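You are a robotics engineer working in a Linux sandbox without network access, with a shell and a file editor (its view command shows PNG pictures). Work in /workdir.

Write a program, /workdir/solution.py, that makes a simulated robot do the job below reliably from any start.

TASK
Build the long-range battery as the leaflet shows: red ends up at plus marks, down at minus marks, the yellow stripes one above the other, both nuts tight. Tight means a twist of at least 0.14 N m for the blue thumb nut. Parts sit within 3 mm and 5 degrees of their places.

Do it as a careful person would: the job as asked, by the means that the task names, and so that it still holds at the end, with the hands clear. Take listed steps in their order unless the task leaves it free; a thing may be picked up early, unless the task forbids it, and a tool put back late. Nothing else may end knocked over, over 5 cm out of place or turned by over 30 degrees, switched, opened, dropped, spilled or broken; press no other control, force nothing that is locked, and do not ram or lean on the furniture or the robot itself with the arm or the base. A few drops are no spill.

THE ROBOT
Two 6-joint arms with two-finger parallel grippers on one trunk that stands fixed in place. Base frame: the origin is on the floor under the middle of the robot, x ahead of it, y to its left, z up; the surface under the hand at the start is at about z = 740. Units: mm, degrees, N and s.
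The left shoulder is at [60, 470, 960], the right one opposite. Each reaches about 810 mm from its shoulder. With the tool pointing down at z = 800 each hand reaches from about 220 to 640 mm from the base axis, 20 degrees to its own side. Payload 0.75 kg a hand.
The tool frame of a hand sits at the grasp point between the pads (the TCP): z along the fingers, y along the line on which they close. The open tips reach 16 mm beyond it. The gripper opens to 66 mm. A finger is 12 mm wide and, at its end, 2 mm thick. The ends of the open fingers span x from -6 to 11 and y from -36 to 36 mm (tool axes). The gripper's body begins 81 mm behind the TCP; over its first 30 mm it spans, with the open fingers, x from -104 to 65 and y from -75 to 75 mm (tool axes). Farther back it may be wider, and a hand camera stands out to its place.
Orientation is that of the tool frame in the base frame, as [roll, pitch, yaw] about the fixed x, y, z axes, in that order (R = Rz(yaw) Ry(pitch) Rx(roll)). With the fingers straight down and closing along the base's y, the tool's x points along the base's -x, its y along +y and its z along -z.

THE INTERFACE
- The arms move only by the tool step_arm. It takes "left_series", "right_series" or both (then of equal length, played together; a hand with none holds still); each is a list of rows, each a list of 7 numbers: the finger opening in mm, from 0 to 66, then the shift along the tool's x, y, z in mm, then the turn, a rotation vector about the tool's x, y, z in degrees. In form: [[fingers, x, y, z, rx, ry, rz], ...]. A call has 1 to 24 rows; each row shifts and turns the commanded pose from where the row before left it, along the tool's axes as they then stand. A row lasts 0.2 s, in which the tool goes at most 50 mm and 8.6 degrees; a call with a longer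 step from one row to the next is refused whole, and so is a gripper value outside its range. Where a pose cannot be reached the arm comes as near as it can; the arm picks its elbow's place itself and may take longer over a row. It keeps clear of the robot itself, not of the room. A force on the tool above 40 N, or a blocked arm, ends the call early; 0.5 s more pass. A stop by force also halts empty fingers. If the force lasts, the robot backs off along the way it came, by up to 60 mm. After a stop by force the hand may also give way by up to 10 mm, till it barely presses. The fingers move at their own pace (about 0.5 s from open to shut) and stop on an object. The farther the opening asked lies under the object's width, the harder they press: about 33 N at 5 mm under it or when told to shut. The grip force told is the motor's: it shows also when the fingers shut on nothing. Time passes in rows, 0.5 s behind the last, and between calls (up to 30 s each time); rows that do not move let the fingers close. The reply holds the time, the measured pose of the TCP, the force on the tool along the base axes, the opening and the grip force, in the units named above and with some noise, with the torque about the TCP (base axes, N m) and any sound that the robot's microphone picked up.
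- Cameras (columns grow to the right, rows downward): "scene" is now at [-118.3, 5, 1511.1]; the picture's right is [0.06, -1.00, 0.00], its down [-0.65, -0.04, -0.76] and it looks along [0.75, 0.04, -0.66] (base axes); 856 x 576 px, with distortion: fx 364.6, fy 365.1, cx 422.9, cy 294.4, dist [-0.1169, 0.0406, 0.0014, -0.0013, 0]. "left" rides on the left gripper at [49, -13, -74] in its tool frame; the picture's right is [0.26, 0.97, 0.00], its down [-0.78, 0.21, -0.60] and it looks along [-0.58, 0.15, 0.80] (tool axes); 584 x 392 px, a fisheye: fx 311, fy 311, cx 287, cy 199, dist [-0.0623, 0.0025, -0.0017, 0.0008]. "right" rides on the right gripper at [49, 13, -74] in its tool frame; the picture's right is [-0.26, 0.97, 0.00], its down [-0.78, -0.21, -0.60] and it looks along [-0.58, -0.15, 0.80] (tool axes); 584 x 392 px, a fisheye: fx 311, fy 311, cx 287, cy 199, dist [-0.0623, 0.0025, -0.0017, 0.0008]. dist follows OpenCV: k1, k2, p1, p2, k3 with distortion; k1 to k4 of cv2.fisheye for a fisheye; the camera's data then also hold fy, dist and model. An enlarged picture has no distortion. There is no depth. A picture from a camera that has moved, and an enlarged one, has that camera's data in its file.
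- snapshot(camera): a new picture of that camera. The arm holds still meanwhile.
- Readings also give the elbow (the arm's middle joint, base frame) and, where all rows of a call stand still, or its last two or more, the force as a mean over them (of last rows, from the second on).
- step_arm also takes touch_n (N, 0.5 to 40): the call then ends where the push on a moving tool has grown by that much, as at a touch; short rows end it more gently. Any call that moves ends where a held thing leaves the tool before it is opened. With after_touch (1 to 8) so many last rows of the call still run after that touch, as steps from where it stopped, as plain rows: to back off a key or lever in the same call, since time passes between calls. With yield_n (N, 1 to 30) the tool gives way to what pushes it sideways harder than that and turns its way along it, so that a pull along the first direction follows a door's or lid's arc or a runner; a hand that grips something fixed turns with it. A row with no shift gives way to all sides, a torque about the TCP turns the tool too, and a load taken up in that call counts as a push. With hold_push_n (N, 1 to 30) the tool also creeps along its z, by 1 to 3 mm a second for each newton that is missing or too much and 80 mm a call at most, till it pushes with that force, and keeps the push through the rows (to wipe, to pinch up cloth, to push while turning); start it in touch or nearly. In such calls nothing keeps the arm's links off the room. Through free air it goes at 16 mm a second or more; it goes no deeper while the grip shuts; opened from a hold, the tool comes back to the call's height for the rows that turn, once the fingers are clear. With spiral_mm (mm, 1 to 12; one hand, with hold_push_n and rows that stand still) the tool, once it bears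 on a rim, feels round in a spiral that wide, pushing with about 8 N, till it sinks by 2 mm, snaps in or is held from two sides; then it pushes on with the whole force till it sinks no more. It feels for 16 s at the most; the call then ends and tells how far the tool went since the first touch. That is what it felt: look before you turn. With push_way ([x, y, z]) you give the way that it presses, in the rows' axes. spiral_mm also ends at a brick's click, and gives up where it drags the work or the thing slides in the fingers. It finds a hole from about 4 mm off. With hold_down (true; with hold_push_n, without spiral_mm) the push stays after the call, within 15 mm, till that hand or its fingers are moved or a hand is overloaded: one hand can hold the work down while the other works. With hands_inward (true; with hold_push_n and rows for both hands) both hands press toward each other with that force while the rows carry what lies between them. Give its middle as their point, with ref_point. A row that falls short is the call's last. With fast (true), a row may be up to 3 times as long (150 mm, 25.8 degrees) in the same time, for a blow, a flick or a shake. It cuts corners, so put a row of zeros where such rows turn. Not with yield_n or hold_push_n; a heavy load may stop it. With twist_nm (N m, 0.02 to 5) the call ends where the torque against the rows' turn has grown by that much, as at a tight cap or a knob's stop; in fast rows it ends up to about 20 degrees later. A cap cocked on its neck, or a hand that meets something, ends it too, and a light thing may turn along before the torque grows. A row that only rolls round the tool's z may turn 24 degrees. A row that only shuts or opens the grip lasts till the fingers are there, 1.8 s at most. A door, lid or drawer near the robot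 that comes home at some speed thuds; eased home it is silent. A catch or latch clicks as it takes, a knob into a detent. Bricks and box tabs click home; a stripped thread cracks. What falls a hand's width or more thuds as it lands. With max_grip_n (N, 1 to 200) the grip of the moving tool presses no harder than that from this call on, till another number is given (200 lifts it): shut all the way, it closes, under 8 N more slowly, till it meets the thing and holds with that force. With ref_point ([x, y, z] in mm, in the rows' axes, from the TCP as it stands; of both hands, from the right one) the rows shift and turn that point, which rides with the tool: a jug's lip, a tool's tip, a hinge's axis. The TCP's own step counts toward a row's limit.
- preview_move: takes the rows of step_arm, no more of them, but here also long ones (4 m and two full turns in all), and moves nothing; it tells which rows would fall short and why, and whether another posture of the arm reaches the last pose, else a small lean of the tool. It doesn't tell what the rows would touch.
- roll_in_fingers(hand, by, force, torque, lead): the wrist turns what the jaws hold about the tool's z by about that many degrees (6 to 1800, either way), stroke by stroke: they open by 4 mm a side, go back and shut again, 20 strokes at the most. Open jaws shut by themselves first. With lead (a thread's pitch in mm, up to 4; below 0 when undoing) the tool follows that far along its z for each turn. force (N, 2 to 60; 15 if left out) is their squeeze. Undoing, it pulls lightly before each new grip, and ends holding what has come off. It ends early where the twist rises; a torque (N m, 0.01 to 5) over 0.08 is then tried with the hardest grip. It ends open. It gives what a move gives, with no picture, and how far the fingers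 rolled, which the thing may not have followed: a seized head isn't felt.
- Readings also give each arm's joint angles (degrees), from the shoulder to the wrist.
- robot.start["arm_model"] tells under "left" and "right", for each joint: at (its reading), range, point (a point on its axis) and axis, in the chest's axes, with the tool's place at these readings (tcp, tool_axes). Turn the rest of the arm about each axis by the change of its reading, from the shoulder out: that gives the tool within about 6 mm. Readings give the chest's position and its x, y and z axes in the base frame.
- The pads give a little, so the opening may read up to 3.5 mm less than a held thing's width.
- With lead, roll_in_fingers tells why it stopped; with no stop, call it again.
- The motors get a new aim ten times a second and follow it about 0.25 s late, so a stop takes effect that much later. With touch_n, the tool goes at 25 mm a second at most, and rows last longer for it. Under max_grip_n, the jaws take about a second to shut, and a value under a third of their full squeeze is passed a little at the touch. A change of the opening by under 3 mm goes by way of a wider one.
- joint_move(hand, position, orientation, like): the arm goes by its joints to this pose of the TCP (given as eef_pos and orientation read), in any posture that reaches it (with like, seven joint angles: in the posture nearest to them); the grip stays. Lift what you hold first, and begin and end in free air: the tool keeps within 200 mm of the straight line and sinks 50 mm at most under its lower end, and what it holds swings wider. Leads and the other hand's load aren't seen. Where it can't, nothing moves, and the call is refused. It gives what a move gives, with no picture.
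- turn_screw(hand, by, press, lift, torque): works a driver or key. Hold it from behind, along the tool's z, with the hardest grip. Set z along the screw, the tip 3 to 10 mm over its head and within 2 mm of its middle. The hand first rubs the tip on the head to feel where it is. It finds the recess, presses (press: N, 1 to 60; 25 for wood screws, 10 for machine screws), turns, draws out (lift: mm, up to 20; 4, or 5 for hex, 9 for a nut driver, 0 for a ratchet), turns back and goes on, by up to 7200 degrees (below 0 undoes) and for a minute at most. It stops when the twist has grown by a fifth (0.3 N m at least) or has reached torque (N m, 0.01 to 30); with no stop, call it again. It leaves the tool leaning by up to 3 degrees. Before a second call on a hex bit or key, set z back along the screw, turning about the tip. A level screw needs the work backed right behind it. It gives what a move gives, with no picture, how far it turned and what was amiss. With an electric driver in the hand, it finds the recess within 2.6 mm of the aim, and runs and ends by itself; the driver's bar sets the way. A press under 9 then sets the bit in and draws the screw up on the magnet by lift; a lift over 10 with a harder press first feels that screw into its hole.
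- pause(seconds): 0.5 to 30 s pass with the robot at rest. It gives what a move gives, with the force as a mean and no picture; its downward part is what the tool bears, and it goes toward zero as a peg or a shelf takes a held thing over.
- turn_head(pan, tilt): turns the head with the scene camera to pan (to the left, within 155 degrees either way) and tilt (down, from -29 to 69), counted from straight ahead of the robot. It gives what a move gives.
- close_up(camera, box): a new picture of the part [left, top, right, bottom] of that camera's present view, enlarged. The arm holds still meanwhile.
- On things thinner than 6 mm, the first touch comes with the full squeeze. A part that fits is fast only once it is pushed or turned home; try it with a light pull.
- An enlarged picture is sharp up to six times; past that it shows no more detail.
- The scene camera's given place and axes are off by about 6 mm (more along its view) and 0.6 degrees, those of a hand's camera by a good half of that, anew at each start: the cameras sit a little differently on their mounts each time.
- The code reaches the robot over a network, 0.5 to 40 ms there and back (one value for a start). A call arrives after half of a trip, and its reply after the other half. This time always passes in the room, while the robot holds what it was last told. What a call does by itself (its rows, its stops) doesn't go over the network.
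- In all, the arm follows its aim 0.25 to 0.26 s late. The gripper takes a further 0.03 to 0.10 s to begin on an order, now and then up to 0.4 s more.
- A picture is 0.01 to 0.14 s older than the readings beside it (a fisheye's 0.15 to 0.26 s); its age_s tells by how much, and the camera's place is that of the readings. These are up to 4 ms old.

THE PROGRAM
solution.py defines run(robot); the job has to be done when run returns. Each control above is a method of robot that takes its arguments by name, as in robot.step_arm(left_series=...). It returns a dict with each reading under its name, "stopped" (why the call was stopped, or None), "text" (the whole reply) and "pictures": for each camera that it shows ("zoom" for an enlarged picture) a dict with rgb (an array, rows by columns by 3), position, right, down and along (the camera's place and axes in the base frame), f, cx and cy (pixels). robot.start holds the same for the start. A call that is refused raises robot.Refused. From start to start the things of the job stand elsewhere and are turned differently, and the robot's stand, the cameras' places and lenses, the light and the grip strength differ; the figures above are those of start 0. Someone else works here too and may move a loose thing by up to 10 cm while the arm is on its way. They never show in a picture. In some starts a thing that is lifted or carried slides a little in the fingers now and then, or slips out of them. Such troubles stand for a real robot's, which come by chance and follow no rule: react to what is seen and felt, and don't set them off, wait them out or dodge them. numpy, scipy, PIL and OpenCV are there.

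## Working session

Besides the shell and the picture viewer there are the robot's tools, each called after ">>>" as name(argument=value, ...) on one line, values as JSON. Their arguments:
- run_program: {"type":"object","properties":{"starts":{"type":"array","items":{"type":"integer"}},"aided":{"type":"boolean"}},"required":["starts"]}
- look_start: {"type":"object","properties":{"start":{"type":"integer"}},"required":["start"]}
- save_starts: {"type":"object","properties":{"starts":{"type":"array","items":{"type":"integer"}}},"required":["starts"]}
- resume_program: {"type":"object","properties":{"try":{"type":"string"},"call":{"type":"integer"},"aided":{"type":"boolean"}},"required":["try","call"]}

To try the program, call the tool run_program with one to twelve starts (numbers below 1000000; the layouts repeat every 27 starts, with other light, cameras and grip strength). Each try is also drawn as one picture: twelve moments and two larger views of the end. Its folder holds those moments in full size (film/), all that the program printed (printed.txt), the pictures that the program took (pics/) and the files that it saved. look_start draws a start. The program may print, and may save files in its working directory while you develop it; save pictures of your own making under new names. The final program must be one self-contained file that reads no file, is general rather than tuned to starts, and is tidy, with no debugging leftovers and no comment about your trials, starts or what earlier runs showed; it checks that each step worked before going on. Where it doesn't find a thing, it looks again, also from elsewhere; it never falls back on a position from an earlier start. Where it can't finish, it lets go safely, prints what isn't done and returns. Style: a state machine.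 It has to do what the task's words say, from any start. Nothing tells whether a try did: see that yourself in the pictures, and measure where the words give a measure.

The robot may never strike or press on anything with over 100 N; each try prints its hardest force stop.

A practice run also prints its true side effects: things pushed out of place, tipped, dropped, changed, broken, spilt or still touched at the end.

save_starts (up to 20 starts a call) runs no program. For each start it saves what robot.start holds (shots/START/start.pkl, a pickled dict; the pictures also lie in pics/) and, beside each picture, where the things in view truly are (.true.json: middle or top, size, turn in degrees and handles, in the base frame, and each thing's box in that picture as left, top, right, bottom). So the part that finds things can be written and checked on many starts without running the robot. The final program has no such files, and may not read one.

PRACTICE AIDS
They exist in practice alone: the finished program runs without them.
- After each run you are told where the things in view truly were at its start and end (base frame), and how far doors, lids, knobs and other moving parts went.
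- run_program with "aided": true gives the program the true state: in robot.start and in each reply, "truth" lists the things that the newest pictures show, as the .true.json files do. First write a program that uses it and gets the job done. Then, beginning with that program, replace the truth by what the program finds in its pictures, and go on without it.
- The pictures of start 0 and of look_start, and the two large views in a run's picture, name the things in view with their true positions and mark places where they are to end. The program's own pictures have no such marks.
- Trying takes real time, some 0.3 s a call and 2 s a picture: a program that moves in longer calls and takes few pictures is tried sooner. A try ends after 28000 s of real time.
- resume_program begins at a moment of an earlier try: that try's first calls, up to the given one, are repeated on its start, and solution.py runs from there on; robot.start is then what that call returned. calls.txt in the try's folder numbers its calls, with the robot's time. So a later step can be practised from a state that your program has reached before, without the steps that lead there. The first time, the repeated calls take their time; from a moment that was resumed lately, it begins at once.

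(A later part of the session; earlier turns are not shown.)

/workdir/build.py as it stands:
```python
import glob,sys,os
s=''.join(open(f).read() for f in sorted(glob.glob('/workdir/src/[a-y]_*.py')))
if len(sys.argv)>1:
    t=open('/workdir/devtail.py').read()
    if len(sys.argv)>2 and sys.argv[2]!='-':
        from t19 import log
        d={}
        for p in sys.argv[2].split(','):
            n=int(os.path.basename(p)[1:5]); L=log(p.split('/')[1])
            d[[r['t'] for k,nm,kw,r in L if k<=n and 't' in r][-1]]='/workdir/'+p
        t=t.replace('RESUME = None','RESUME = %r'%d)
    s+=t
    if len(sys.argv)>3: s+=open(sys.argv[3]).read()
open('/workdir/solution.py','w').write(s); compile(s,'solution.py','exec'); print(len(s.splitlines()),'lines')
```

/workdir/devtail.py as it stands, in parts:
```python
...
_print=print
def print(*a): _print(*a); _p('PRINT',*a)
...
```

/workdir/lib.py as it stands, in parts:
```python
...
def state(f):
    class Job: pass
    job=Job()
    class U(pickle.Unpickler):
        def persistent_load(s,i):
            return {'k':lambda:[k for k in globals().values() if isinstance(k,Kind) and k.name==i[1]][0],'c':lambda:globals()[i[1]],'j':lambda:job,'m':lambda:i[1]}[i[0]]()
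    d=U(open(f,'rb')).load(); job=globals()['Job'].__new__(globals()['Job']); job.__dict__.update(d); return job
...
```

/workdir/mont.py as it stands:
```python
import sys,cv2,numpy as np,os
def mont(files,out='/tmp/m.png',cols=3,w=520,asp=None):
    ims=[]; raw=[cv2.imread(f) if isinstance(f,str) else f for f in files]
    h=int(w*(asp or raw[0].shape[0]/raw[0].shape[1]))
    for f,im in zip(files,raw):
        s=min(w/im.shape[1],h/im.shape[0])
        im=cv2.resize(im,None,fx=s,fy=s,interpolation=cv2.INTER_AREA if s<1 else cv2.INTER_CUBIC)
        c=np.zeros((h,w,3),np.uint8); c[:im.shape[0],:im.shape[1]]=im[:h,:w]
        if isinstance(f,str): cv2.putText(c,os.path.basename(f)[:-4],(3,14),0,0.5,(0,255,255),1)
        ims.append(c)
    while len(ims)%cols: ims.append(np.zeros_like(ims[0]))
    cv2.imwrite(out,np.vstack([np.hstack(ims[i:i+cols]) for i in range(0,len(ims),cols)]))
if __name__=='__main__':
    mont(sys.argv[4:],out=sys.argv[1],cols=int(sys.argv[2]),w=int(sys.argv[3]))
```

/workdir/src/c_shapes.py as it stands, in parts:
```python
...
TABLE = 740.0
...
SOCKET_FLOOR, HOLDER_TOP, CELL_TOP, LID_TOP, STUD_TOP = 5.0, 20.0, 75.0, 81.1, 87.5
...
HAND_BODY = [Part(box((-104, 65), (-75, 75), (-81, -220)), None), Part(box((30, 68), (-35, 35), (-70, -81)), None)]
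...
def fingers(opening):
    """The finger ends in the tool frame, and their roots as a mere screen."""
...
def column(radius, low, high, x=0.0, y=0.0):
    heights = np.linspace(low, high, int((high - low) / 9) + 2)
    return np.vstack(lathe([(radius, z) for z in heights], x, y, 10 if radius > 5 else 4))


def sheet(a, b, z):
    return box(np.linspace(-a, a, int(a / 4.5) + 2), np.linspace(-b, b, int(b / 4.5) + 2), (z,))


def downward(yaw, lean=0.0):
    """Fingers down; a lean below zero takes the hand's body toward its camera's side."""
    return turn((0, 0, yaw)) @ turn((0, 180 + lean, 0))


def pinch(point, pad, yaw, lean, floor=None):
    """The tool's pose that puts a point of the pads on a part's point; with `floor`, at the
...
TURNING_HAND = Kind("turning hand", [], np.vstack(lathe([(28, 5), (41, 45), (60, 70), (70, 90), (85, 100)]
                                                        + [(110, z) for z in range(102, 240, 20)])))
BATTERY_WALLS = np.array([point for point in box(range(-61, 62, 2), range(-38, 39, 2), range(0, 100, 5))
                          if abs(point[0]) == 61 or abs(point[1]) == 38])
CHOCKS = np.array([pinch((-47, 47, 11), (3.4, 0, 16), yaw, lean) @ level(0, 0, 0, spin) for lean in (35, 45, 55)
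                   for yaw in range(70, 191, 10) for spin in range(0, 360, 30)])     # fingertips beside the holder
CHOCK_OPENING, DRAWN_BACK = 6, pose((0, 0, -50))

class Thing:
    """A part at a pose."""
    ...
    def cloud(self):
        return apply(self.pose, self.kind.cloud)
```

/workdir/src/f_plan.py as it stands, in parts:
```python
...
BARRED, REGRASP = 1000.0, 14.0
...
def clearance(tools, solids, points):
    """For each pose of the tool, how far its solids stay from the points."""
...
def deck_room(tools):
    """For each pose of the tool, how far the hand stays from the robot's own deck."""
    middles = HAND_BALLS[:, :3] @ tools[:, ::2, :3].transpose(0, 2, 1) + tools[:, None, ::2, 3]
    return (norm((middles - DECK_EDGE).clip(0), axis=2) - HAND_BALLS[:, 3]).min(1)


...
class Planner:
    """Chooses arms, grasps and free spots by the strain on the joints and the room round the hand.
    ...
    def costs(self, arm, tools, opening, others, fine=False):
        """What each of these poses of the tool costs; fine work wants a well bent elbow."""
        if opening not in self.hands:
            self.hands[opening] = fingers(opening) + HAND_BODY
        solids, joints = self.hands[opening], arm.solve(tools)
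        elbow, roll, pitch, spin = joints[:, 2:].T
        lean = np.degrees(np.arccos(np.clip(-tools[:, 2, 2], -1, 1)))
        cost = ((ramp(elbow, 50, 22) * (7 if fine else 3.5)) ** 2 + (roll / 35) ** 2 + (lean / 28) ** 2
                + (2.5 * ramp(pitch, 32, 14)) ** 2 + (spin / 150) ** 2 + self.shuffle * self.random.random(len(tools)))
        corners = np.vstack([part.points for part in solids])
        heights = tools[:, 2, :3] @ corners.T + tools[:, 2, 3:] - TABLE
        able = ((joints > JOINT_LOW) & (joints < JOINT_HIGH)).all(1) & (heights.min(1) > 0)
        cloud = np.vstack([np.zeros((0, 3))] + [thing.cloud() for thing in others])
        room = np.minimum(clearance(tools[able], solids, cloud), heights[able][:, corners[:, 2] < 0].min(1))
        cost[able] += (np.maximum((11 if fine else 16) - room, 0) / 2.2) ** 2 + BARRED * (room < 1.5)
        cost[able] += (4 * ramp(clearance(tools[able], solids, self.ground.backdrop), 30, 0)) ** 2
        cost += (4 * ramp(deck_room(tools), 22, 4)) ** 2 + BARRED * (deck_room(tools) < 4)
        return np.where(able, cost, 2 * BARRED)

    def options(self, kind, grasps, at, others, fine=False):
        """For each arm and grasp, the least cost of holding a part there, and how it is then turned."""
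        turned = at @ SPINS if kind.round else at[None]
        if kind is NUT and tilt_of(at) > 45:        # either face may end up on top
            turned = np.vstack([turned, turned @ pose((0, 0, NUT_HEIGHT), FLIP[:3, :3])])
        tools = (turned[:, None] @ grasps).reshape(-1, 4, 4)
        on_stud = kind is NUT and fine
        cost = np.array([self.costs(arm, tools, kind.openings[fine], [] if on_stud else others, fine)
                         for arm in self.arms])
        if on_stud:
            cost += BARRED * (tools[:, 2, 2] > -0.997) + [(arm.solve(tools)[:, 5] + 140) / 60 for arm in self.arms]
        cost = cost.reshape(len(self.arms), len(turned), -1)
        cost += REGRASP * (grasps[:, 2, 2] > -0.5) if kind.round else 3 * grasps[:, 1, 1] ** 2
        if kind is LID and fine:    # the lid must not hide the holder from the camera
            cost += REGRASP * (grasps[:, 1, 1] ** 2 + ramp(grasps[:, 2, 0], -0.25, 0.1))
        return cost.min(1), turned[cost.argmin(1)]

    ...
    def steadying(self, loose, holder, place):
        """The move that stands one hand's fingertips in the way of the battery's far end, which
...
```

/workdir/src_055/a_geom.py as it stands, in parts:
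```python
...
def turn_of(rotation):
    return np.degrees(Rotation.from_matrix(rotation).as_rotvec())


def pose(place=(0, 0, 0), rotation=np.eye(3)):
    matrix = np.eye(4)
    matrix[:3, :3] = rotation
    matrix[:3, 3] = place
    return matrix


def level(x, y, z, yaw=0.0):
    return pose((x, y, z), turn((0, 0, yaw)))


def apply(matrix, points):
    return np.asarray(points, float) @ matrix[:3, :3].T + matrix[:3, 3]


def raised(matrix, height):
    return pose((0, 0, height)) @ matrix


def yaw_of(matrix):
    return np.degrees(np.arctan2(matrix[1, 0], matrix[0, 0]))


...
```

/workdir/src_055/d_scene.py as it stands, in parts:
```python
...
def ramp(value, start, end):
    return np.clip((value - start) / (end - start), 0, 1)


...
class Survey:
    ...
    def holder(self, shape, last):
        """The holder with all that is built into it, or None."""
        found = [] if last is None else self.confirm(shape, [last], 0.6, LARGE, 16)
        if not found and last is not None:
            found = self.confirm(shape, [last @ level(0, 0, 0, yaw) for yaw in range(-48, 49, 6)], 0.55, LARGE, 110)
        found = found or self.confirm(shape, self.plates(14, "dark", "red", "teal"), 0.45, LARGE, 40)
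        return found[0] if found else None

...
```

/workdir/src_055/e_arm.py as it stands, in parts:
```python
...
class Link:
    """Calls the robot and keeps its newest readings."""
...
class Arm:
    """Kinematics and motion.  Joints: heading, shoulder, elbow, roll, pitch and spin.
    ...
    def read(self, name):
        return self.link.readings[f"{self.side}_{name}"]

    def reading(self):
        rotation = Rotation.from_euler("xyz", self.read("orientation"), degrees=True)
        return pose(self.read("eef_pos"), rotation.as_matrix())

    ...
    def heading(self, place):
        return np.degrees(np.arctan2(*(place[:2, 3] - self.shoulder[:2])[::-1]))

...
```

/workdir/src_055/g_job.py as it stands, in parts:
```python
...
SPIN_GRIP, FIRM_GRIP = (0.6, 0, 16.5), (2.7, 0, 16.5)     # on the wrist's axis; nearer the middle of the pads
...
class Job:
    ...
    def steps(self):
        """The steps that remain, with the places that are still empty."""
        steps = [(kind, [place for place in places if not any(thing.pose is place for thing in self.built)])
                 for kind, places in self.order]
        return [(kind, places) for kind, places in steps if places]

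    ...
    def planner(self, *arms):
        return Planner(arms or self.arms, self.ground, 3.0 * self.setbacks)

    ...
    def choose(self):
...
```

```bash
cd /workdir && python3 - <<'EOF'
p='/workdir/src/c_shapes.py'; s=open(p).read()
old=s[s.index('CHOCKS = np.array'):s.index('CHOCK_OPENING, DRAWN_BACK')]
new='''CHOCKS = np.array([pinch((-47, 47, z), (3.4, 0, 16), yaw, lean) @ level(0, 0, 0, spin)   # tips beside holder or lid
                   for z in (11, 74) for lean in (25, 35, 45, 55) for yaw in range(70, 191, 10)
                   for spin in range(0, 360, 30)])
'''
open(p,'w').write(s.replace(old,new))
EOF
cat > t55.py <<'EOF'
from lib import *
import time,sys
G=Planner.costs.__globals__
allc=CHOCKS.copy()
tipz=(allc@np.array([3.4,0,16,1.]))[:,2]
res=[]
for f in sorted(glob.glob('runs/0[45]*/s*_steady.pkl')+glob.glob('runs/04[2-9]*/s*_reach_nut.pkl')):
    try: j=state(f); st,nut=j.screwing[0]
    except Exception as e: continue
    if st!='tighten' or any(a.calibrated_at is None for a in j.arms) and 0: continue
    out=[]
    for name,ch in (('low',allc[tipz<40]),('all',allc)):
        G['CHOCKS']=ch; t0=time.time()
        m=j.planner().steadying(j.loose,j.holder,nut.pose); t=(m.source@m.grasp)
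        out.append('%s c%.0f z%.0f lean %.0f room %.0f'%(m.arm.side,m.cost,t[2,3],np.degrees(np.arccos(-t[2,2])),deck_room(t[None])[0]))
    res.append((f,m.cost,m.arm.side,t,j.holder@nut.pose,j.holder))
    print(f[5:],j.holder[:2,3].round(),round(yaw_of(j.holder)),out,'%.1fs'%(time.time()-t0))
pickle.dump(res,open('/tmp/chocks.pkl','wb'))
EOF
python3 t55.py
```

```text
043_start4/s0121_reach_nut.pkl [347.  26.] -141 ['right c61 z762 lean 35 room 222', 'right c57 z820 lean 55 room 233'] 0.8s
043_start4/s0223_reach_nut.pkl [343.  25.] -146 ['right c1578 z757 lean 55 room -19', 'right c1044 z823 lean 45 room 5'] 0.3s
044_start0/s0672_reach_nut.pkl [311. 147.] 65 ['right c1530 z762 lean 35 room -58', 'right c1033 z820 lean 55 room -8'] 0.3s
044_start11/s0663_reach_nut.pkl [327. -44.] 147 ['left c9 z762 lean 35 room 72', 'left c9 z762 lean 35 room 72'] 0.3s
044_start12/s0681_reach_nut.pkl [261.   7.] 83 ['left c4 z762 lean 35 room 126', 'left c4 z762 lean 35 room 126'] 0.3s
044_start13/s0896_reach_nut.pkl [335.  -9.] 160 ['right c6 z762 lean 35 room 159', 'right c6 z762 lean 35 room 159'] 0.3s
044_start14/s0860_reach_nut.pkl [315.  21.] 98 ['left c5 z762 lean 35 room 162', 'left c6 z762 lean 35 room 160'] 0.3s
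044_start15/s0709_reach_nut.pkl [299.  68.] -116 ['left c5 z762 lean 35 room 195', 'left c5 z762 lean 35 room 195'] 0.2s
044_start16/s0598_reach_nut.pkl [254. -19.] 73 ['left c5 z762 lean 35 room 126', 'left c5 z762 lean 35 room 126'] 0.2s
044_start2/s0834_reach_nut.pkl [288.  34.] -103 ['right c1533 z762 lean 35 room -58', 'right c59 z823 lean 45 room 5'] 0.6s
044_start2/s0971_reach_nut.pkl [292.  34.] -106 ['right c1537 z762 lean 35 room -58', 'right c57 z823 lean 45 room 5'] 0.3s
044_start2/s1267_reach_nut.pkl [312.  11.] -105 ['right c1536 z762 lean 35 room -36', 'right c69 z823 lean 45 room 5'] 0.3s
044_start2/s1432_reach_nut.pkl [317.   5.] -108 ['right c1537 z762 lean 35 room -58', 'right c70 z823 lean 45 room 5'] 0.3s
044_start2/s1670_reach_nut.pkl [327.  -8.] -115 ['right c1536 z762 lean 35 room -28', 'right c75 z823 lean 45 room 5'] 0.7s
044_start2/s1873_reach_nut.pkl [339. -42.] -134 ['right c1590 z760 lean 45 room -25', 'right c104 z823 lean 45 room 5'] 0.3s
044_start2/s1903_reach_nut.pkl [338. -41.] -135 ['right c2050 z760 lean 45 room 222', 'right c2050 z760 lean 45 room 222'] 0.2s
044_start5/s0633_reach_nut.pkl [303. -59.] -120 ['right c1548 z762 lean 35 room -45', 'right c68 z823 lean 45 room 5'] 0.3s
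044_start6/s0857_reach_nut.pkl [264. -38.] 74 ['left c5 z762 lean 35 room 127', 'left c5 z762 lean 35 room 127'] 0.6s
044_start8/s0860_reach_nut.pkl [283. -16.] 79 ['left c4 z762 lean 35 room 149', 'left c4 z762 lean 35 room 149'] 0.3s
045_start8/s0611_reach_nut.pkl [286. -18.] 83 ['left c4 z762 lean 35 room 149', 'left c4 z762 lean 35 room 149'] 0.3s
046_start7/s0353_reach_nut.pkl [331. -72.] 28 ['left c1533 z762 lean 35 room -40', 'left c1068 z823 lean 45 room -10'] 0.3s
049_start8/s0008_steady.pkl [294. -23.] 88 ['right c1534 z762 lean 35 room -58', 'right c1071 z823 lean 45 room -14'] 0.5s
050_start13/s0006_steady.pkl [329. -20.] 144 ['right c7 z762 lean 35 room 116', 'right c7 z823 lean 45 room 162'] 0.3s
050_start13/s0240_steady.pkl [332.  -5.] 127 ['left c6 z762 lean 35 room 127', 'left c6 z762 lean 35 room 127'] 0.3s
051_start0/s0788_steady.pkl [ 310. -180.] -93 ['right c3534 z762 lean 35 room -58', 'right c3119 z825 lean 35 room 4'] 0.3s
051_start0/s0884_steady.pkl [ 312. -172.] -101 ['left c2003 z760 lean 45 room 135', 'left c21 z820 lean 55 room 151'] 0.3s
051_start11/s0571_steady.pkl [331. -53.] 159 ['left c16 z762 lean 35 room 52', 'left c16 z762 lean 35 room 52'] 0.3s
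051_start11/s0825_steady.pkl [335. -63.] 148 ['right c17 z762 lean 35 room 130', 'right c17 z762 lean 35 room 130'] 0.3s
051_start21/s0673_steady.pkl [284. -57.] -90 ['right c1530 z762 lean 35 room -58', 'right c1036 z823 lean 45 room -19'] 0.3s
051_start21/s0876_steady.pkl [266. -37.] -115 ['left c44 z762 lean 35 room 140', 'left c8 z823 lean 45 room 144'] 0.3s
051_start4/s0593_steady.pkl [336.  20.] -122 ['right c1529 z762 lean 35 room -21', 'right c47 z823 lean 45 room 5'] 0.3s
051_start4/s0851_steady.pkl [333.  36.] -133 ['right c1096 z760 lean 45 room 201', 'left c1013 z820 lean 55 room 230'] 0.4s
051_start8/s0607_steady.pkl [294. -35.] 87 ['right c1534 z762 lean 35 room -58', 'right c1071 z823 lean 45 room -14'] 0.3s
051_start8/s0695_steady.pkl [295. -26.] 81 ['right c1538 z762 lean 35 room -58', 'right c1053 z823 lean 45 room -19'] 0.4s
051_start8/s0864_steady.pkl [299. -23.] 72 ['left c1063 z762 lean 35 room 171', 'left c8 z823 lean 45 room 177'] 0.3s
```

```bash
cd /workdir && cat > t56.py <<'EOF'
from lib import *
G=Planner.costs.__globals__; real=deck_room
def mk(x,y,z): return np.array([pinch((x, y, z), (3.4, 0, 16), yaw, lean) @ level(0, 0, 0, spin) for lean in (25,35,45,55) for yaw in range(70, 191, 10) for spin in range(0, 360, 15)])
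for f in ['044_start0/s0672_reach_nut','044_start2/s0834_reach_nut','044_start5/s0633_reach_nut','046_start7/s0353_reach_nut','051_start21/s0673_steady','051_start4/s0593_steady','051_start8/s0607_steady','051_start8/s0695_steady']:
    j=state('runs/'+f+'.pkl'); st,nut=j.screwing[0]; P=j.planner(); place=nut.pose; holder=j.holder; N=holder@place
    G['deck_room']=lambda t:np.full(len(t),99.)
    out=[]
    for at,walls in (((-47,47,74),1),((-52,45,78),1),((-49,26,88),0)):
        ch=mk(*at)
        W=BATTERY_WALLS if walls else np.vstack([sheet(61,38,81),column(9.6,81,96,-49,9),sheet(18,22,97)])
        ch=ch[clearance(ch, fingers(CHOCK_OPENING) + HAND_BODY, W) > 2]
        ch=level(0, 0, 0, 180 * (place[0, 3] < 0)) @ ch; tools=holder@ch; others=j.loose+[Thing(TURNING_HAND,N)]; best=(-99,0)
        for helper,turner in itertools.permutations(j.arms):
            across = ((tools @ pose((0, 0, -200)))[:, 1, 3] - N[1, 3]) * np.sign(helper.shoulder[1]) < 60
            cost = P.costs(helper, tools, CHOCK_OPENING, others) + BARRED * across + P.costs(helper, tools @ DRAWN_BACK, CHOCK_OPENING, others) / 2
            cost += P.costs(turner, pinch(N[:3, 3], (0, 0, 20), turner.heading(N), 0)[None], 34, [], True)
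            ok=cost<32
            if ok.any():
                r=real(tools[ok]); best=max(best,(round(r.max()),round(cost[ok][r.argmax()])))
        out.append(best)
    print(f,holder[:2,3].round(),round(yaw_of(holder)),out)
EOF
python3 t56.py
```

```text
044_start0/s0672_reach_nut [311. 147.] 65 [(-7, 32), (-2, 23), (-2, 28)]
044_start2/s0834_reach_nut [288.  34.] -103 [(-8, 22), (-8, 24), (-5, 28)]
044_start5/s0633_reach_nut [303. -59.] -120 [(-8, 31), (-8, 31), (-21, 32)]
046_start7/s0353_reach_nut [331. -72.] 28 [(-21, 23), (-19, 24), (-99, 0)]
051_start21/s0673_steady [284. -57.] -90 [(-15, 23), (-12, 21), (-99, 0)]
051_start4/s0593_steady [336.  20.] -122 [(-1, 14), (1, 14), (4, 22)]
051_start8/s0607_steady [294. -35.] 87 [(-31, 27), (-26, 28), (-99, 0)]
051_start8/s0695_steady [295. -26.] 81 [(-30, 22), (-14, 24), (-99, 0)]
```

```bash
cd /workdir && python3 - <<'EOF'
p='/workdir/src/c_shapes.py'; s=open(p).read()
old=s[s.index('CHOCKS = np.array'):s.index('CHOCK_OPENING, DRAWN_BACK')]
new='''CHOCKS = np.array([pinch((-47, 47, z), (3.4, 0, 16), yaw, lean) @ level(0, 0, 0, spin)
                   for z in (11, CELL_TOP) for lean in (35, 45, 55) for yaw in range(70, 191, 10)
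                   for spin in range(0, 360, 30)])      # fingertips beside the holder or beside the lid
'''
open(p,'w').write(s.replace(old,new))
p='/workdir/src/f_plan.py'; s=open(p).read()
s=s.replace('''        cost += (4 * ramp(deck_room(tools), 22, 4)) ** 2 + BARRED * (deck_room(tools) < 4)
''','')
s=s.replace('''                         for arm in self.arms])
        if on_stud:''','''                         for arm in self.arms])
        cost += (4 * ramp(deck_room(tools), 22, 4)) ** 2 + BARRED * (deck_room(tools) < 4)
        if on_stud:''')
open(p,'w').write(s)
EOF
diff -r src src_055; python3 t55.py | cut -c1-170
cat > t57.py <<'EOF'
from lib import *
import time,sys,copy
from multiprocessing import Pool
G=Planner.costs.__globals__; real=deck_room
def one(f):
    out=[]
    for fn in (lambda t:np.full(len(t),99.),real):
        G['deck_room']=fn
        j=state(f); j.missed=[]; j.over_place=False
        if j.held is not None or j.screwing or not j.steps(): return None
        try: r=j.choose()
        except Trouble as e: out.append('T '+str(e)); continue
        m=j.move
        if r.__name__=='search': out.append('search'); continue
        out.append('%s %s c%.0f %s to %s room %.0f/%.0f'%(m.kind.name,m.arm.side,m.cost,m.place is not None,m.target[:2,3].round(),real((m.source@m.grasp)[None])[0],real((m.target@m.grasp)[None])[0]))
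    return f[5:],out
fs=sorted(glob.glob('runs/044_start*/s*_choose.pkl')+glob.glob('runs/05[17]_start*/s*_choose.pkl'))
print(len(fs),os.cpu_count())
with Pool(6) as p:
    R=[r for r in p.map(one,fs,1) if r]
print(len(R))
for f,o in R:
    if o[0]!=o[1]: print(f,o)
EOF
OMP_NUM_THREADS=1 OPENBLAS_NUM_THREADS=1 timeout 560 python3 t57.py
```

```text
diff -r src/c_shapes.py src_055/c_shapes.py
59,60d58
< HAND_BALLS = np.array([(72, 0, -90, 8), (-40, 0, -94, 58), (0, 35, -72, 45), (0, -35, -72, 45), (0, 0, -162, 44)])
< DECK_EDGE = np.array([166, 823])    # x and z of the robot's own front; it keeps those balls (middle, radius) off it
141,143c139,140
< CHOCKS = np.array([pinch((-47, 47, z), (3.4, 0, 16), yaw, lean) @ level(0, 0, 0, spin)
<                    for z in (11, CELL_TOP) for lean in (35, 45, 55) for yaw in range(70, 191, 10)
<                    for spin in range(0, 360, 30)])      # fingertips beside the holder or beside the lid
---
> CHOCKS = np.array([pinch((-47, 47, 11), (3.4, 0, 16), yaw, lean) @ level(0, 0, 0, spin) for lean in (35, 45, 55)
>                    for yaw in range(70, 191, 10) for spin in range(0, 360, 30)])     # fingertips beside the holder
diff -r src/f_plan.py src_055/f_plan.py
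21,26d20
< def deck_room(tools):
<     """For each pose of the tool, how far the hand stays from the robot's own deck."""
<     middles = HAND_BALLS[:, :3] @ tools[:, ::2, :3].transpose(0, 2, 1) + tools[:, None, ::2, 3]
<     return (norm((middles - DECK_EDGE).clip(0), axis=2) - HAND_BALLS[:, 3]).min(1)
< 
< 
81d74
<         cost += (4 * ramp(deck_room(tools), 22, 4)) ** 2 + BARRED * (deck_room(tools) < 4)
043_start4/s0121_reach_nut.pkl [347.  26.] -141 ['right c61 z762 lean 35 room 222', 'right c61 z762 lean 35 room 222'] 0.6s
043_start4/s0223_reach_nut.pkl [343.  25.] -146 ['right c54 z757 lean 55 room -19', 'right c14 z821 lean 55 room -17'] 0.2s
044_start0/s0672_reach_nut.pkl [311. 147.] 65 ['right c6 z762 lean 35 room -58', 'right c6 z762 lean 35 room -58'] 0.2s
044_start11/s0663_reach_nut.pkl [327. -44.] 147 ['left c9 z762 lean 35 room 72', 'left c9 z762 lean 35 room 72'] 0.2s
044_start12/s0681_reach_nut.pkl [261.   7.] 83 ['left c4 z762 lean 35 room 126', 'left c4 z762 lean 35 room 126'] 0.2s
044_start13/s0896_reach_nut.pkl [335.  -9.] 160 ['right c6 z762 lean 35 room 159', 'right c6 z762 lean 35 room 159'] 0.6s
044_start14/s0860_reach_nut.pkl [315.  21.] 98 ['left c5 z762 lean 35 room 162', 'left c6 z762 lean 35 room 160'] 0.3s
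044_start15/s0709_reach_nut.pkl [299.  68.] -116 ['left c5 z762 lean 35 room 195', 'left c5 z762 lean 35 room 195'] 0.3s
044_start16/s0598_reach_nut.pkl [254. -19.] 73 ['left c5 z762 lean 35 room 126', 'left c5 z762 lean 35 room 126'] 0.3s
044_start2/s0834_reach_nut.pkl [288.  34.] -103 ['right c6 z762 lean 35 room -58', 'right c8 z762 lean 35 room -58'] 0.3s
044_start2/s0971_reach_nut.pkl [292.  34.] -106 ['right c8 z762 lean 35 room -58', 'right c14 z762 lean 35 room -58'] 0.5s
044_start2/s1267_reach_nut.pkl [312.  11.] -105 ['right c9 z762 lean 35 room -58', 'right c10 z762 lean 35 room -58'] 0.3s
044_start2/s1432_reach_nut.pkl [317.   5.] -108 ['right c20 z762 lean 35 room -34', 'right c22 z762 lean 35 room -58'] 0.2s
044_start2/s1670_reach_nut.pkl [327.  -8.] -115 ['right c18 z762 lean 35 room -58', 'right c14 z762 lean 35 room -51'] 0.2s
044_start2/s1873_reach_nut.pkl [339. -42.] -134 ['right c62 z760 lean 45 room -10', 'left c50 z821 lean 55 room -34'] 0.3s
044_start2/s1903_reach_nut.pkl [338. -41.] -135 ['right c2050 z760 lean 45 room 222', 'right c2050 z760 lean 45 room 222'] 0.2s
044_start5/s0633_reach_nut.pkl [303. -59.] -120 ['right c24 z762 lean 35 room -45', 'right c24 z762 lean 35 room -45'] 0.2s
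044_start6/s0857_reach_nut.pkl [264. -38.] 74 ['left c5 z762 lean 35 room 127', 'left c5 z762 lean 35 room 127'] 0.2s
044_start8/s0860_reach_nut.pkl [283. -16.] 79 ['left c4 z762 lean 35 room 149', 'left c4 z762 lean 35 room 149'] 0.2s
045_start8/s0611_reach_nut.pkl [286. -18.] 83 ['left c4 z762 lean 35 room 149', 'left c4 z762 lean 35 room 149'] 0.2s
046_start7/s0353_reach_nut.pkl [331. -72.] 28 ['left c9 z762 lean 35 room -40', 'left c9 z762 lean 35 room -40'] 0.2s
049_start8/s0008_steady.pkl [294. -23.] 88 ['right c10 z762 lean 35 room -58', 'right c10 z762 lean 35 room -58'] 0.2s
050_start13/s0006_steady.pkl [329. -20.] 144 ['right c7 z762 lean 35 room 116', 'right c7 z762 lean 35 room 116'] 0.5s
050_start13/s0240_steady.pkl [332.  -5.] 127 ['left c6 z762 lean 35 room 127', 'left c6 z762 lean 35 room 127'] 0.2s
051_start0/s0788_steady.pkl [ 310. -180.] -93 ['right c2010 z762 lean 35 room -58', 'right c2010 z762 lean 35 room -58'] 0.2s
051_start0/s0884_steady.pkl [ 312. -172.] -101 ['left c2003 z760 lean 45 room 135', 'left c23 z821 lean 55 room 151'] 0.2s
051_start11/s0571_steady.pkl [331. -53.] 159 ['left c16 z762 lean 35 room 52', 'left c16 z762 lean 35 room 52'] 0.2s
051_start11/s0825_steady.pkl [335. -63.] 148 ['right c17 z762 lean 35 room 130', 'right c17 z762 lean 35 room 130'] 0.2s
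051_start21/s0673_steady.pkl [284. -57.] -90 ['right c6 z762 lean 35 room -58', 'right c6 z762 lean 35 room -58'] 0.3s
051_start21/s0876_steady.pkl [266. -37.] -115 ['left c44 z762 lean 35 room 140', 'left c9 z824 lean 45 room 144'] 0.2s
051_start4/s0593_steady.pkl [336.  20.] -122 ['right c5 z762 lean 35 room -21', 'right c5 z762 lean 35 room -21'] 0.2s
051_start4/s0851_steady.pkl [333.  36.] -133 ['right c1096 z760 lean 45 room 201', 'left c1013 z821 lean 55 room 230'] 0.2s
051_start8/s0607_steady.pkl [294. -35.] 87 ['right c10 z762 lean 35 room -58', 'right c10 z762 lean 35 room -58'] 0.2s
051_start8/s0695_steady.pkl [295. -26.] 81 ['right c12 z762 lean 35 room -58', 'right c11 z762 lean 35 room -58'] 0.3s
051_start8/s0864_steady.pkl [299. -23.] 72 ['left c1063 z762 lean 35 room 171', 'left c8 z824 lean 45 room 177'] 0.2s
305 2
266
044_start2/s0160_choose.pkl ['red-up cell left c8 True to [295.  -5.] room 414/10', 'red-up cell left c9 True to [295.  -5.] room 432/21']
057_start43/s0054_choose.pkl ['red-up cell left c12 True to [266. -77.] room 305/-8', 'red-up cell left c21 False to [400. 350.] room 305/213']
```

```bash
cd /workdir && cat > xprobe2.py <<'EOF'

def run(robot):
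    global CHOCKS
    link = Link(robot); arms = [Arm(link, s) for s in ('left', 'right')]
    class G: backdrop = np.zeros((0, 3))
    P = Planner(arms, G); rng = np.random.default_rng(2); n = 0
    CHOCKS = CHOCKS[CHOCKS[:, 2, 3] > 50]
    for _ in range(400):
        holder = level(rng.uniform(270, 350), rng.uniform(-120, 120), TABLE, rng.uniform(0, 360)); place = level(49, 9, LID_TOP)
        m = P.steadying([], holder, place)
        if m.cost > 32: continue
        helper, turner = sorted(arms, key=lambda a: a is not m.arm)
        N = holder @ place; H = holder @ m.grasp
        rot = downward(turner.heading(N) + 160); T = pose(apply(holder, (49, 9, 85.5)) - rot @ FIRM_GRIP, rot)
        def rows(arm, poses, g):
            poses = [arm.reading()] + poses
            return [[g, *map(float, (inv(a) @ b)[:3, 3]), *map(float, turn_of((inv(a) @ b)[:3, :3]))] for a, b in zip(poses, poses[1:])]
        def park(arm): s = np.sign(arm.shoulder[1]); return pose((300, 400 * s, 990), downward(-10 * s))
        spins = [T @ level(0, 0, 0, a) for a in np.linspace(0, 320, 18)]
        pt = park(turner); mid = raised(T @ level(0, 0, 0, 160), 60)
        hp = [park(helper), raised(H, 80), H, H, H, H] + [H] * 18
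        tp = [pt, pt, pt, mid, raised(T @ level(0, 0, 0, 80), 50), raised(T, 35)] + spins
        try: text = robot.preview_move(**{helper.side + '_series': rows(helper, hp, 6.), turner.side + '_series': rows(turner, tp, 20.)})['text']
        except robot.Refused as e: text = 'REFUSED ' + str(e)
        room = clearance(H[None], fingers(6) + HAND_BODY, Thing(TURNING_HAND, N).cloud())[0]
        _print(helper.side, holder[:2, 3].round(), round(yaw_of(holder)), 'c%.0f room %.0f deck %.0f' % (m.cost, room, deck_room(H[None])[0]), text[:230].replace('\n', ' | '))
        n += 1
        if n >= 36: break
EOF
python3 build.py dev - xprobe2.py
```

```text
2019 lines
```

>>> run_program(starts=[0], aided=true)

```text
start 0: the program ran to its end; ended at 12 s after 36 calls; force stops 0; side effects: none; picture: runs/059_start0/film.png
truly, at the start (base frame, mm): cell holder middle [559.0, 0.0, 784.0], turned -148.0 degrees; teal cell middle [456.0, 40.0, 775.0], turned -110.0 degrees; teal cell middle [320.0, -43.0, 780.0], turned -125.0 degrees; teal cell middle [594.0, 200.0, 775.0], turned 113.0 degrees; teal cell middle [369.0, 26.0, 780.0], turned -125.0 degrees; teal cell middle [576.0, 271.0, 775.0], turned -139.0 degrees; teal cell middle [400.0, 206.0, 780.0], turned -61.0 degrees; contact lid middle [563.0, 441.0, 751.0], turned 102.0 degrees; blue thumb nut middle [459.0, -111.0, 747.0], turned 9.0 degrees; blue thumb nut middle [404.0, -144.0, 747.0], turned 75.0 degrees; cell rack middle [379.0, 243.0, 750.0], turned -61.0 degrees; cell rack middle [344.0, -9.0, 750.0], turned -125.0 degrees
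truly, at the end (base frame, mm): cell holder middle [559.0, 0.0, 784.0], turned -148.0 degrees; teal cell middle [456.0, 40.0, 775.0], turned -110.0 degrees; teal cell middle [320.0, -43.0, 780.0], turned -125.0 degrees; teal cell middle [594.0, 200.0, 775.0], turned 113.0 degrees; teal cell middle [369.0, 26.0, 780.0], turned -125.0 degrees; teal cell middle [576.0, 271.0, 775.0], turned -139.0 degrees; teal cell middle [400.0, 206.0, 780.0], turned -61.0 degrees; contact lid middle [563.0, 441.0, 751.0], turned 102.0 degrees; blue thumb nut middle [459.0, -111.0, 747.0], turned 9.0 degrees; blue thumb nut middle [404.0, -144.0, 747.0], turned 75.0 degrees; cell rack middle [379.0, 243.0, 750.0], turned -61.0 degrees; cell rack middle [344.0, -9.0, 750.0], turned -125.0 degrees
eet the robot's body; short by 27.0 mm and 0.0 degrees; no clear posture reaches the last pose
left [271. -49.] 4 c9 room 14 deck -18 left hand would fall short: row 3, 4, 5, 6, 7, 8, 9, 10, 11, 12, 13, 14, 15, 16, 17, 18, 19, 20, 21, 22, 23, 24 (row 3: the arm would meet the robot's body; short by 30.0 mm and 0.0 degrees; no clear posture reaches the last pose 
left [336. -94.] 21 c12 room 25 deck -21 left hand would fall short: row 3, 4, 5, 6, 7, 8, 9, 10, 11, 12, 13, 14, 15, 16, 17, 18, 19, 20, 21, 22, 23, 24 (row 3: the arm would meet the robot's body; short by 23.0 mm and 0.0 degrees; no clear posture reaches the last pose 
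right [349. -13.] 115 c12 room 14 deck 106 every row is in reach
right [274. -26.] 132 c10 room 14 deck 84 every row is in reach
left [319. -51.] -33 c24 room 9 deck 97 every row is in reach
left [285. -10.] -119 c9 room 14 deck 170 every row is in reach
left [274. 114.] -139 c25 room 14 deck 180 every row is in reach
left [301. -13.] -70 c11 room 14 deck 165 every row is in reach
left [336.  11.] -75 c10 room 14 deck 210 every row is in reach
left [ 347. -109.] -42 c14 room 14 deck 136 every row is in reach
right [315.  51.] 69 c12 room 14 deck -30 right hand would fall short: row 3, 4, 5, 6, 7, 8, 9, 10, 11, 12, 13, 14, 15, 16, 17, 18, 19, 20, 21, 22, 23, 24 (row 3: the arm would meet the robot's body; short by 32.0 mm and 0.0 degrees; no clear posture reaches the last pose
right [314. -51.] 38 c17 room 14 deck -18 right hand would fall short: row 2, 3, 4, 5, 6, 7, 8, 9, 10, 11, 12, 13, 14, 15, 16, 17, 18, 19, 20, 21, 22, 23, 24 (row 2: joint 6 at its end (1 is at the shoulder); short by 51.0 mm and 12.0 degrees; no clear posture reaches the
left [270.  98.] -118 c10 room 18 deck 191 every row is in reach
right [286. -58.] 168 c9 room 14 deck 160 every row is in reach
left [335. -92.] -12 c11 room 14 deck 18 every row is in reach
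right [299.  47.] 31 c14 room 28 deck -34 right hand would fall short: row 2, 3, 4, 5, 6, 7, 8, 9, 10, 11, 12, 13, 14, 15, 16, 17, 18, 19, 20, 21, 22, 23, 24 (row 2: joint 6 at its end (1 is at the shoulder); short by 96.0 mm and 20.0 degrees; no clear posture reaches the
left [308.  21.] -134 c17 room 28 deck 207 every row is in reach
right [325.  94.] 87 c15 room 14 deck -22 right hand would fall short: row 3, 4, 5, 6, 7, 8, 9, 10, 11, 12, 13, 14, 15, 16, 17, 18, 19, 20, 21, 22, 23, 24 (row 3: the arm would meet the robot's body; short by 14.0 mm and 0.0 degrees; no clear posture reaches the last pose
```

```bash
cd /workdir && cp solution_054.py solution.py; ls runs | tail -2
```

```text
058_start0
059_start0
```

```bash
cd /workdir && python3 build.py && awk 'length>120' solution.py | wc -l && cp solution.py solution_060.py && rm -rf src_060 && cp -r src src_060 && diff solution_054.py solution.py
```

```text
1903 lines
0
397a398,399
> HAND_BALLS = np.array([(72, 0, -90, 8), (-40, 0, -94, 58), (0, 35, -72, 45), (0, -35, -72, 45), (0, 0, -162, 44)])
> DECK_EDGE = np.array([166, 823])    # x and z of the robot's own front; it keeps those balls (middle, radius) off it
451,452c453,454
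<     def crosswise(self):
<         """The grasps, either way round, that take a round part from the side."""
---
>     def crosswise(self, depth):
>         """The grasps, either way round, that take a round part from the side, so far down the pads."""
454c456
<         return np.array([pinch((0, 0, share * length), (3, 0, 11.5), 0, way * lean)
---
>         return np.array([pinch((0, 0, share * length), (3, 0, depth), 0, way * lean)
478,479c480,482
< CHOCKS = np.array([pinch((-47, 47, 11), (3.4, 0, 16), yaw, lean) @ level(0, 0, 0, spin) for lean in (35, 45, 55)
<                    for yaw in range(70, 191, 10) for spin in range(0, 360, 30)])     # fingertips beside the holder
---
> CHOCKS = np.array([pinch((-47, 47, z), (3.4, 0, 16), yaw, lean) @ level(0, 0, 0, spin)
>                    for z in (11, CELL_TOP) for lean in (35, 45, 55) for yaw in range(70, 191, 10)
>                    for spin in range(0, 360, 30)])      # fingertips beside the holder or beside the lid
1026a1030,1035
> def deck_room(tools):
>     """For each pose of the tool, how far the hand stays from the robot's own deck."""
>     middles = HAND_BALLS[:, :3] @ tools[:, ::2, :3].transpose(0, 2, 1) + tools[:, None, ::2, 3]
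>     return (norm((middles - DECK_EDGE).clip(0), axis=2) - HAND_BALLS[:, 3]).min(1)
> 
> 
1080a1090
>         cost += (4 * ramp(deck_room(tools), 22, 4)) ** 2 + BARRED * (deck_room(tools) < 4)
1126c1136
<     def relaying(self, part, others):
---
>     def relaying(self, part, others, depth):
1128c1138
<         kind, grasps, legs = part.kind, part.kind.crosswise(), []
---
>         kind, grasps, legs = part.kind, part.kind.crosswise(depth), []
1172,1173c1182,1184
<         if move.cost >= BARRED and tilt_of(part.pose) > 45:
<             move = cheapest([move] + self.relaying(part, others))
---
>         for depth in (11.5, 13.5):      # with its very tips the hand can lean across the part and reach farther
>             if move.cost >= BARRED and tilt_of(part.pose) > 45:
>                 move = cheapest([move] + self.relaying(part, others, depth))
1568c1579
<                 guesses = [self.holder @ level(0, 0, 0, angle) for angle in (0, -4, 4)]
---
>                 guesses = [self.holder @ level(0, 0, z, angle) for z in (0, -16, 16) for angle in (0, -4, 4)]
```

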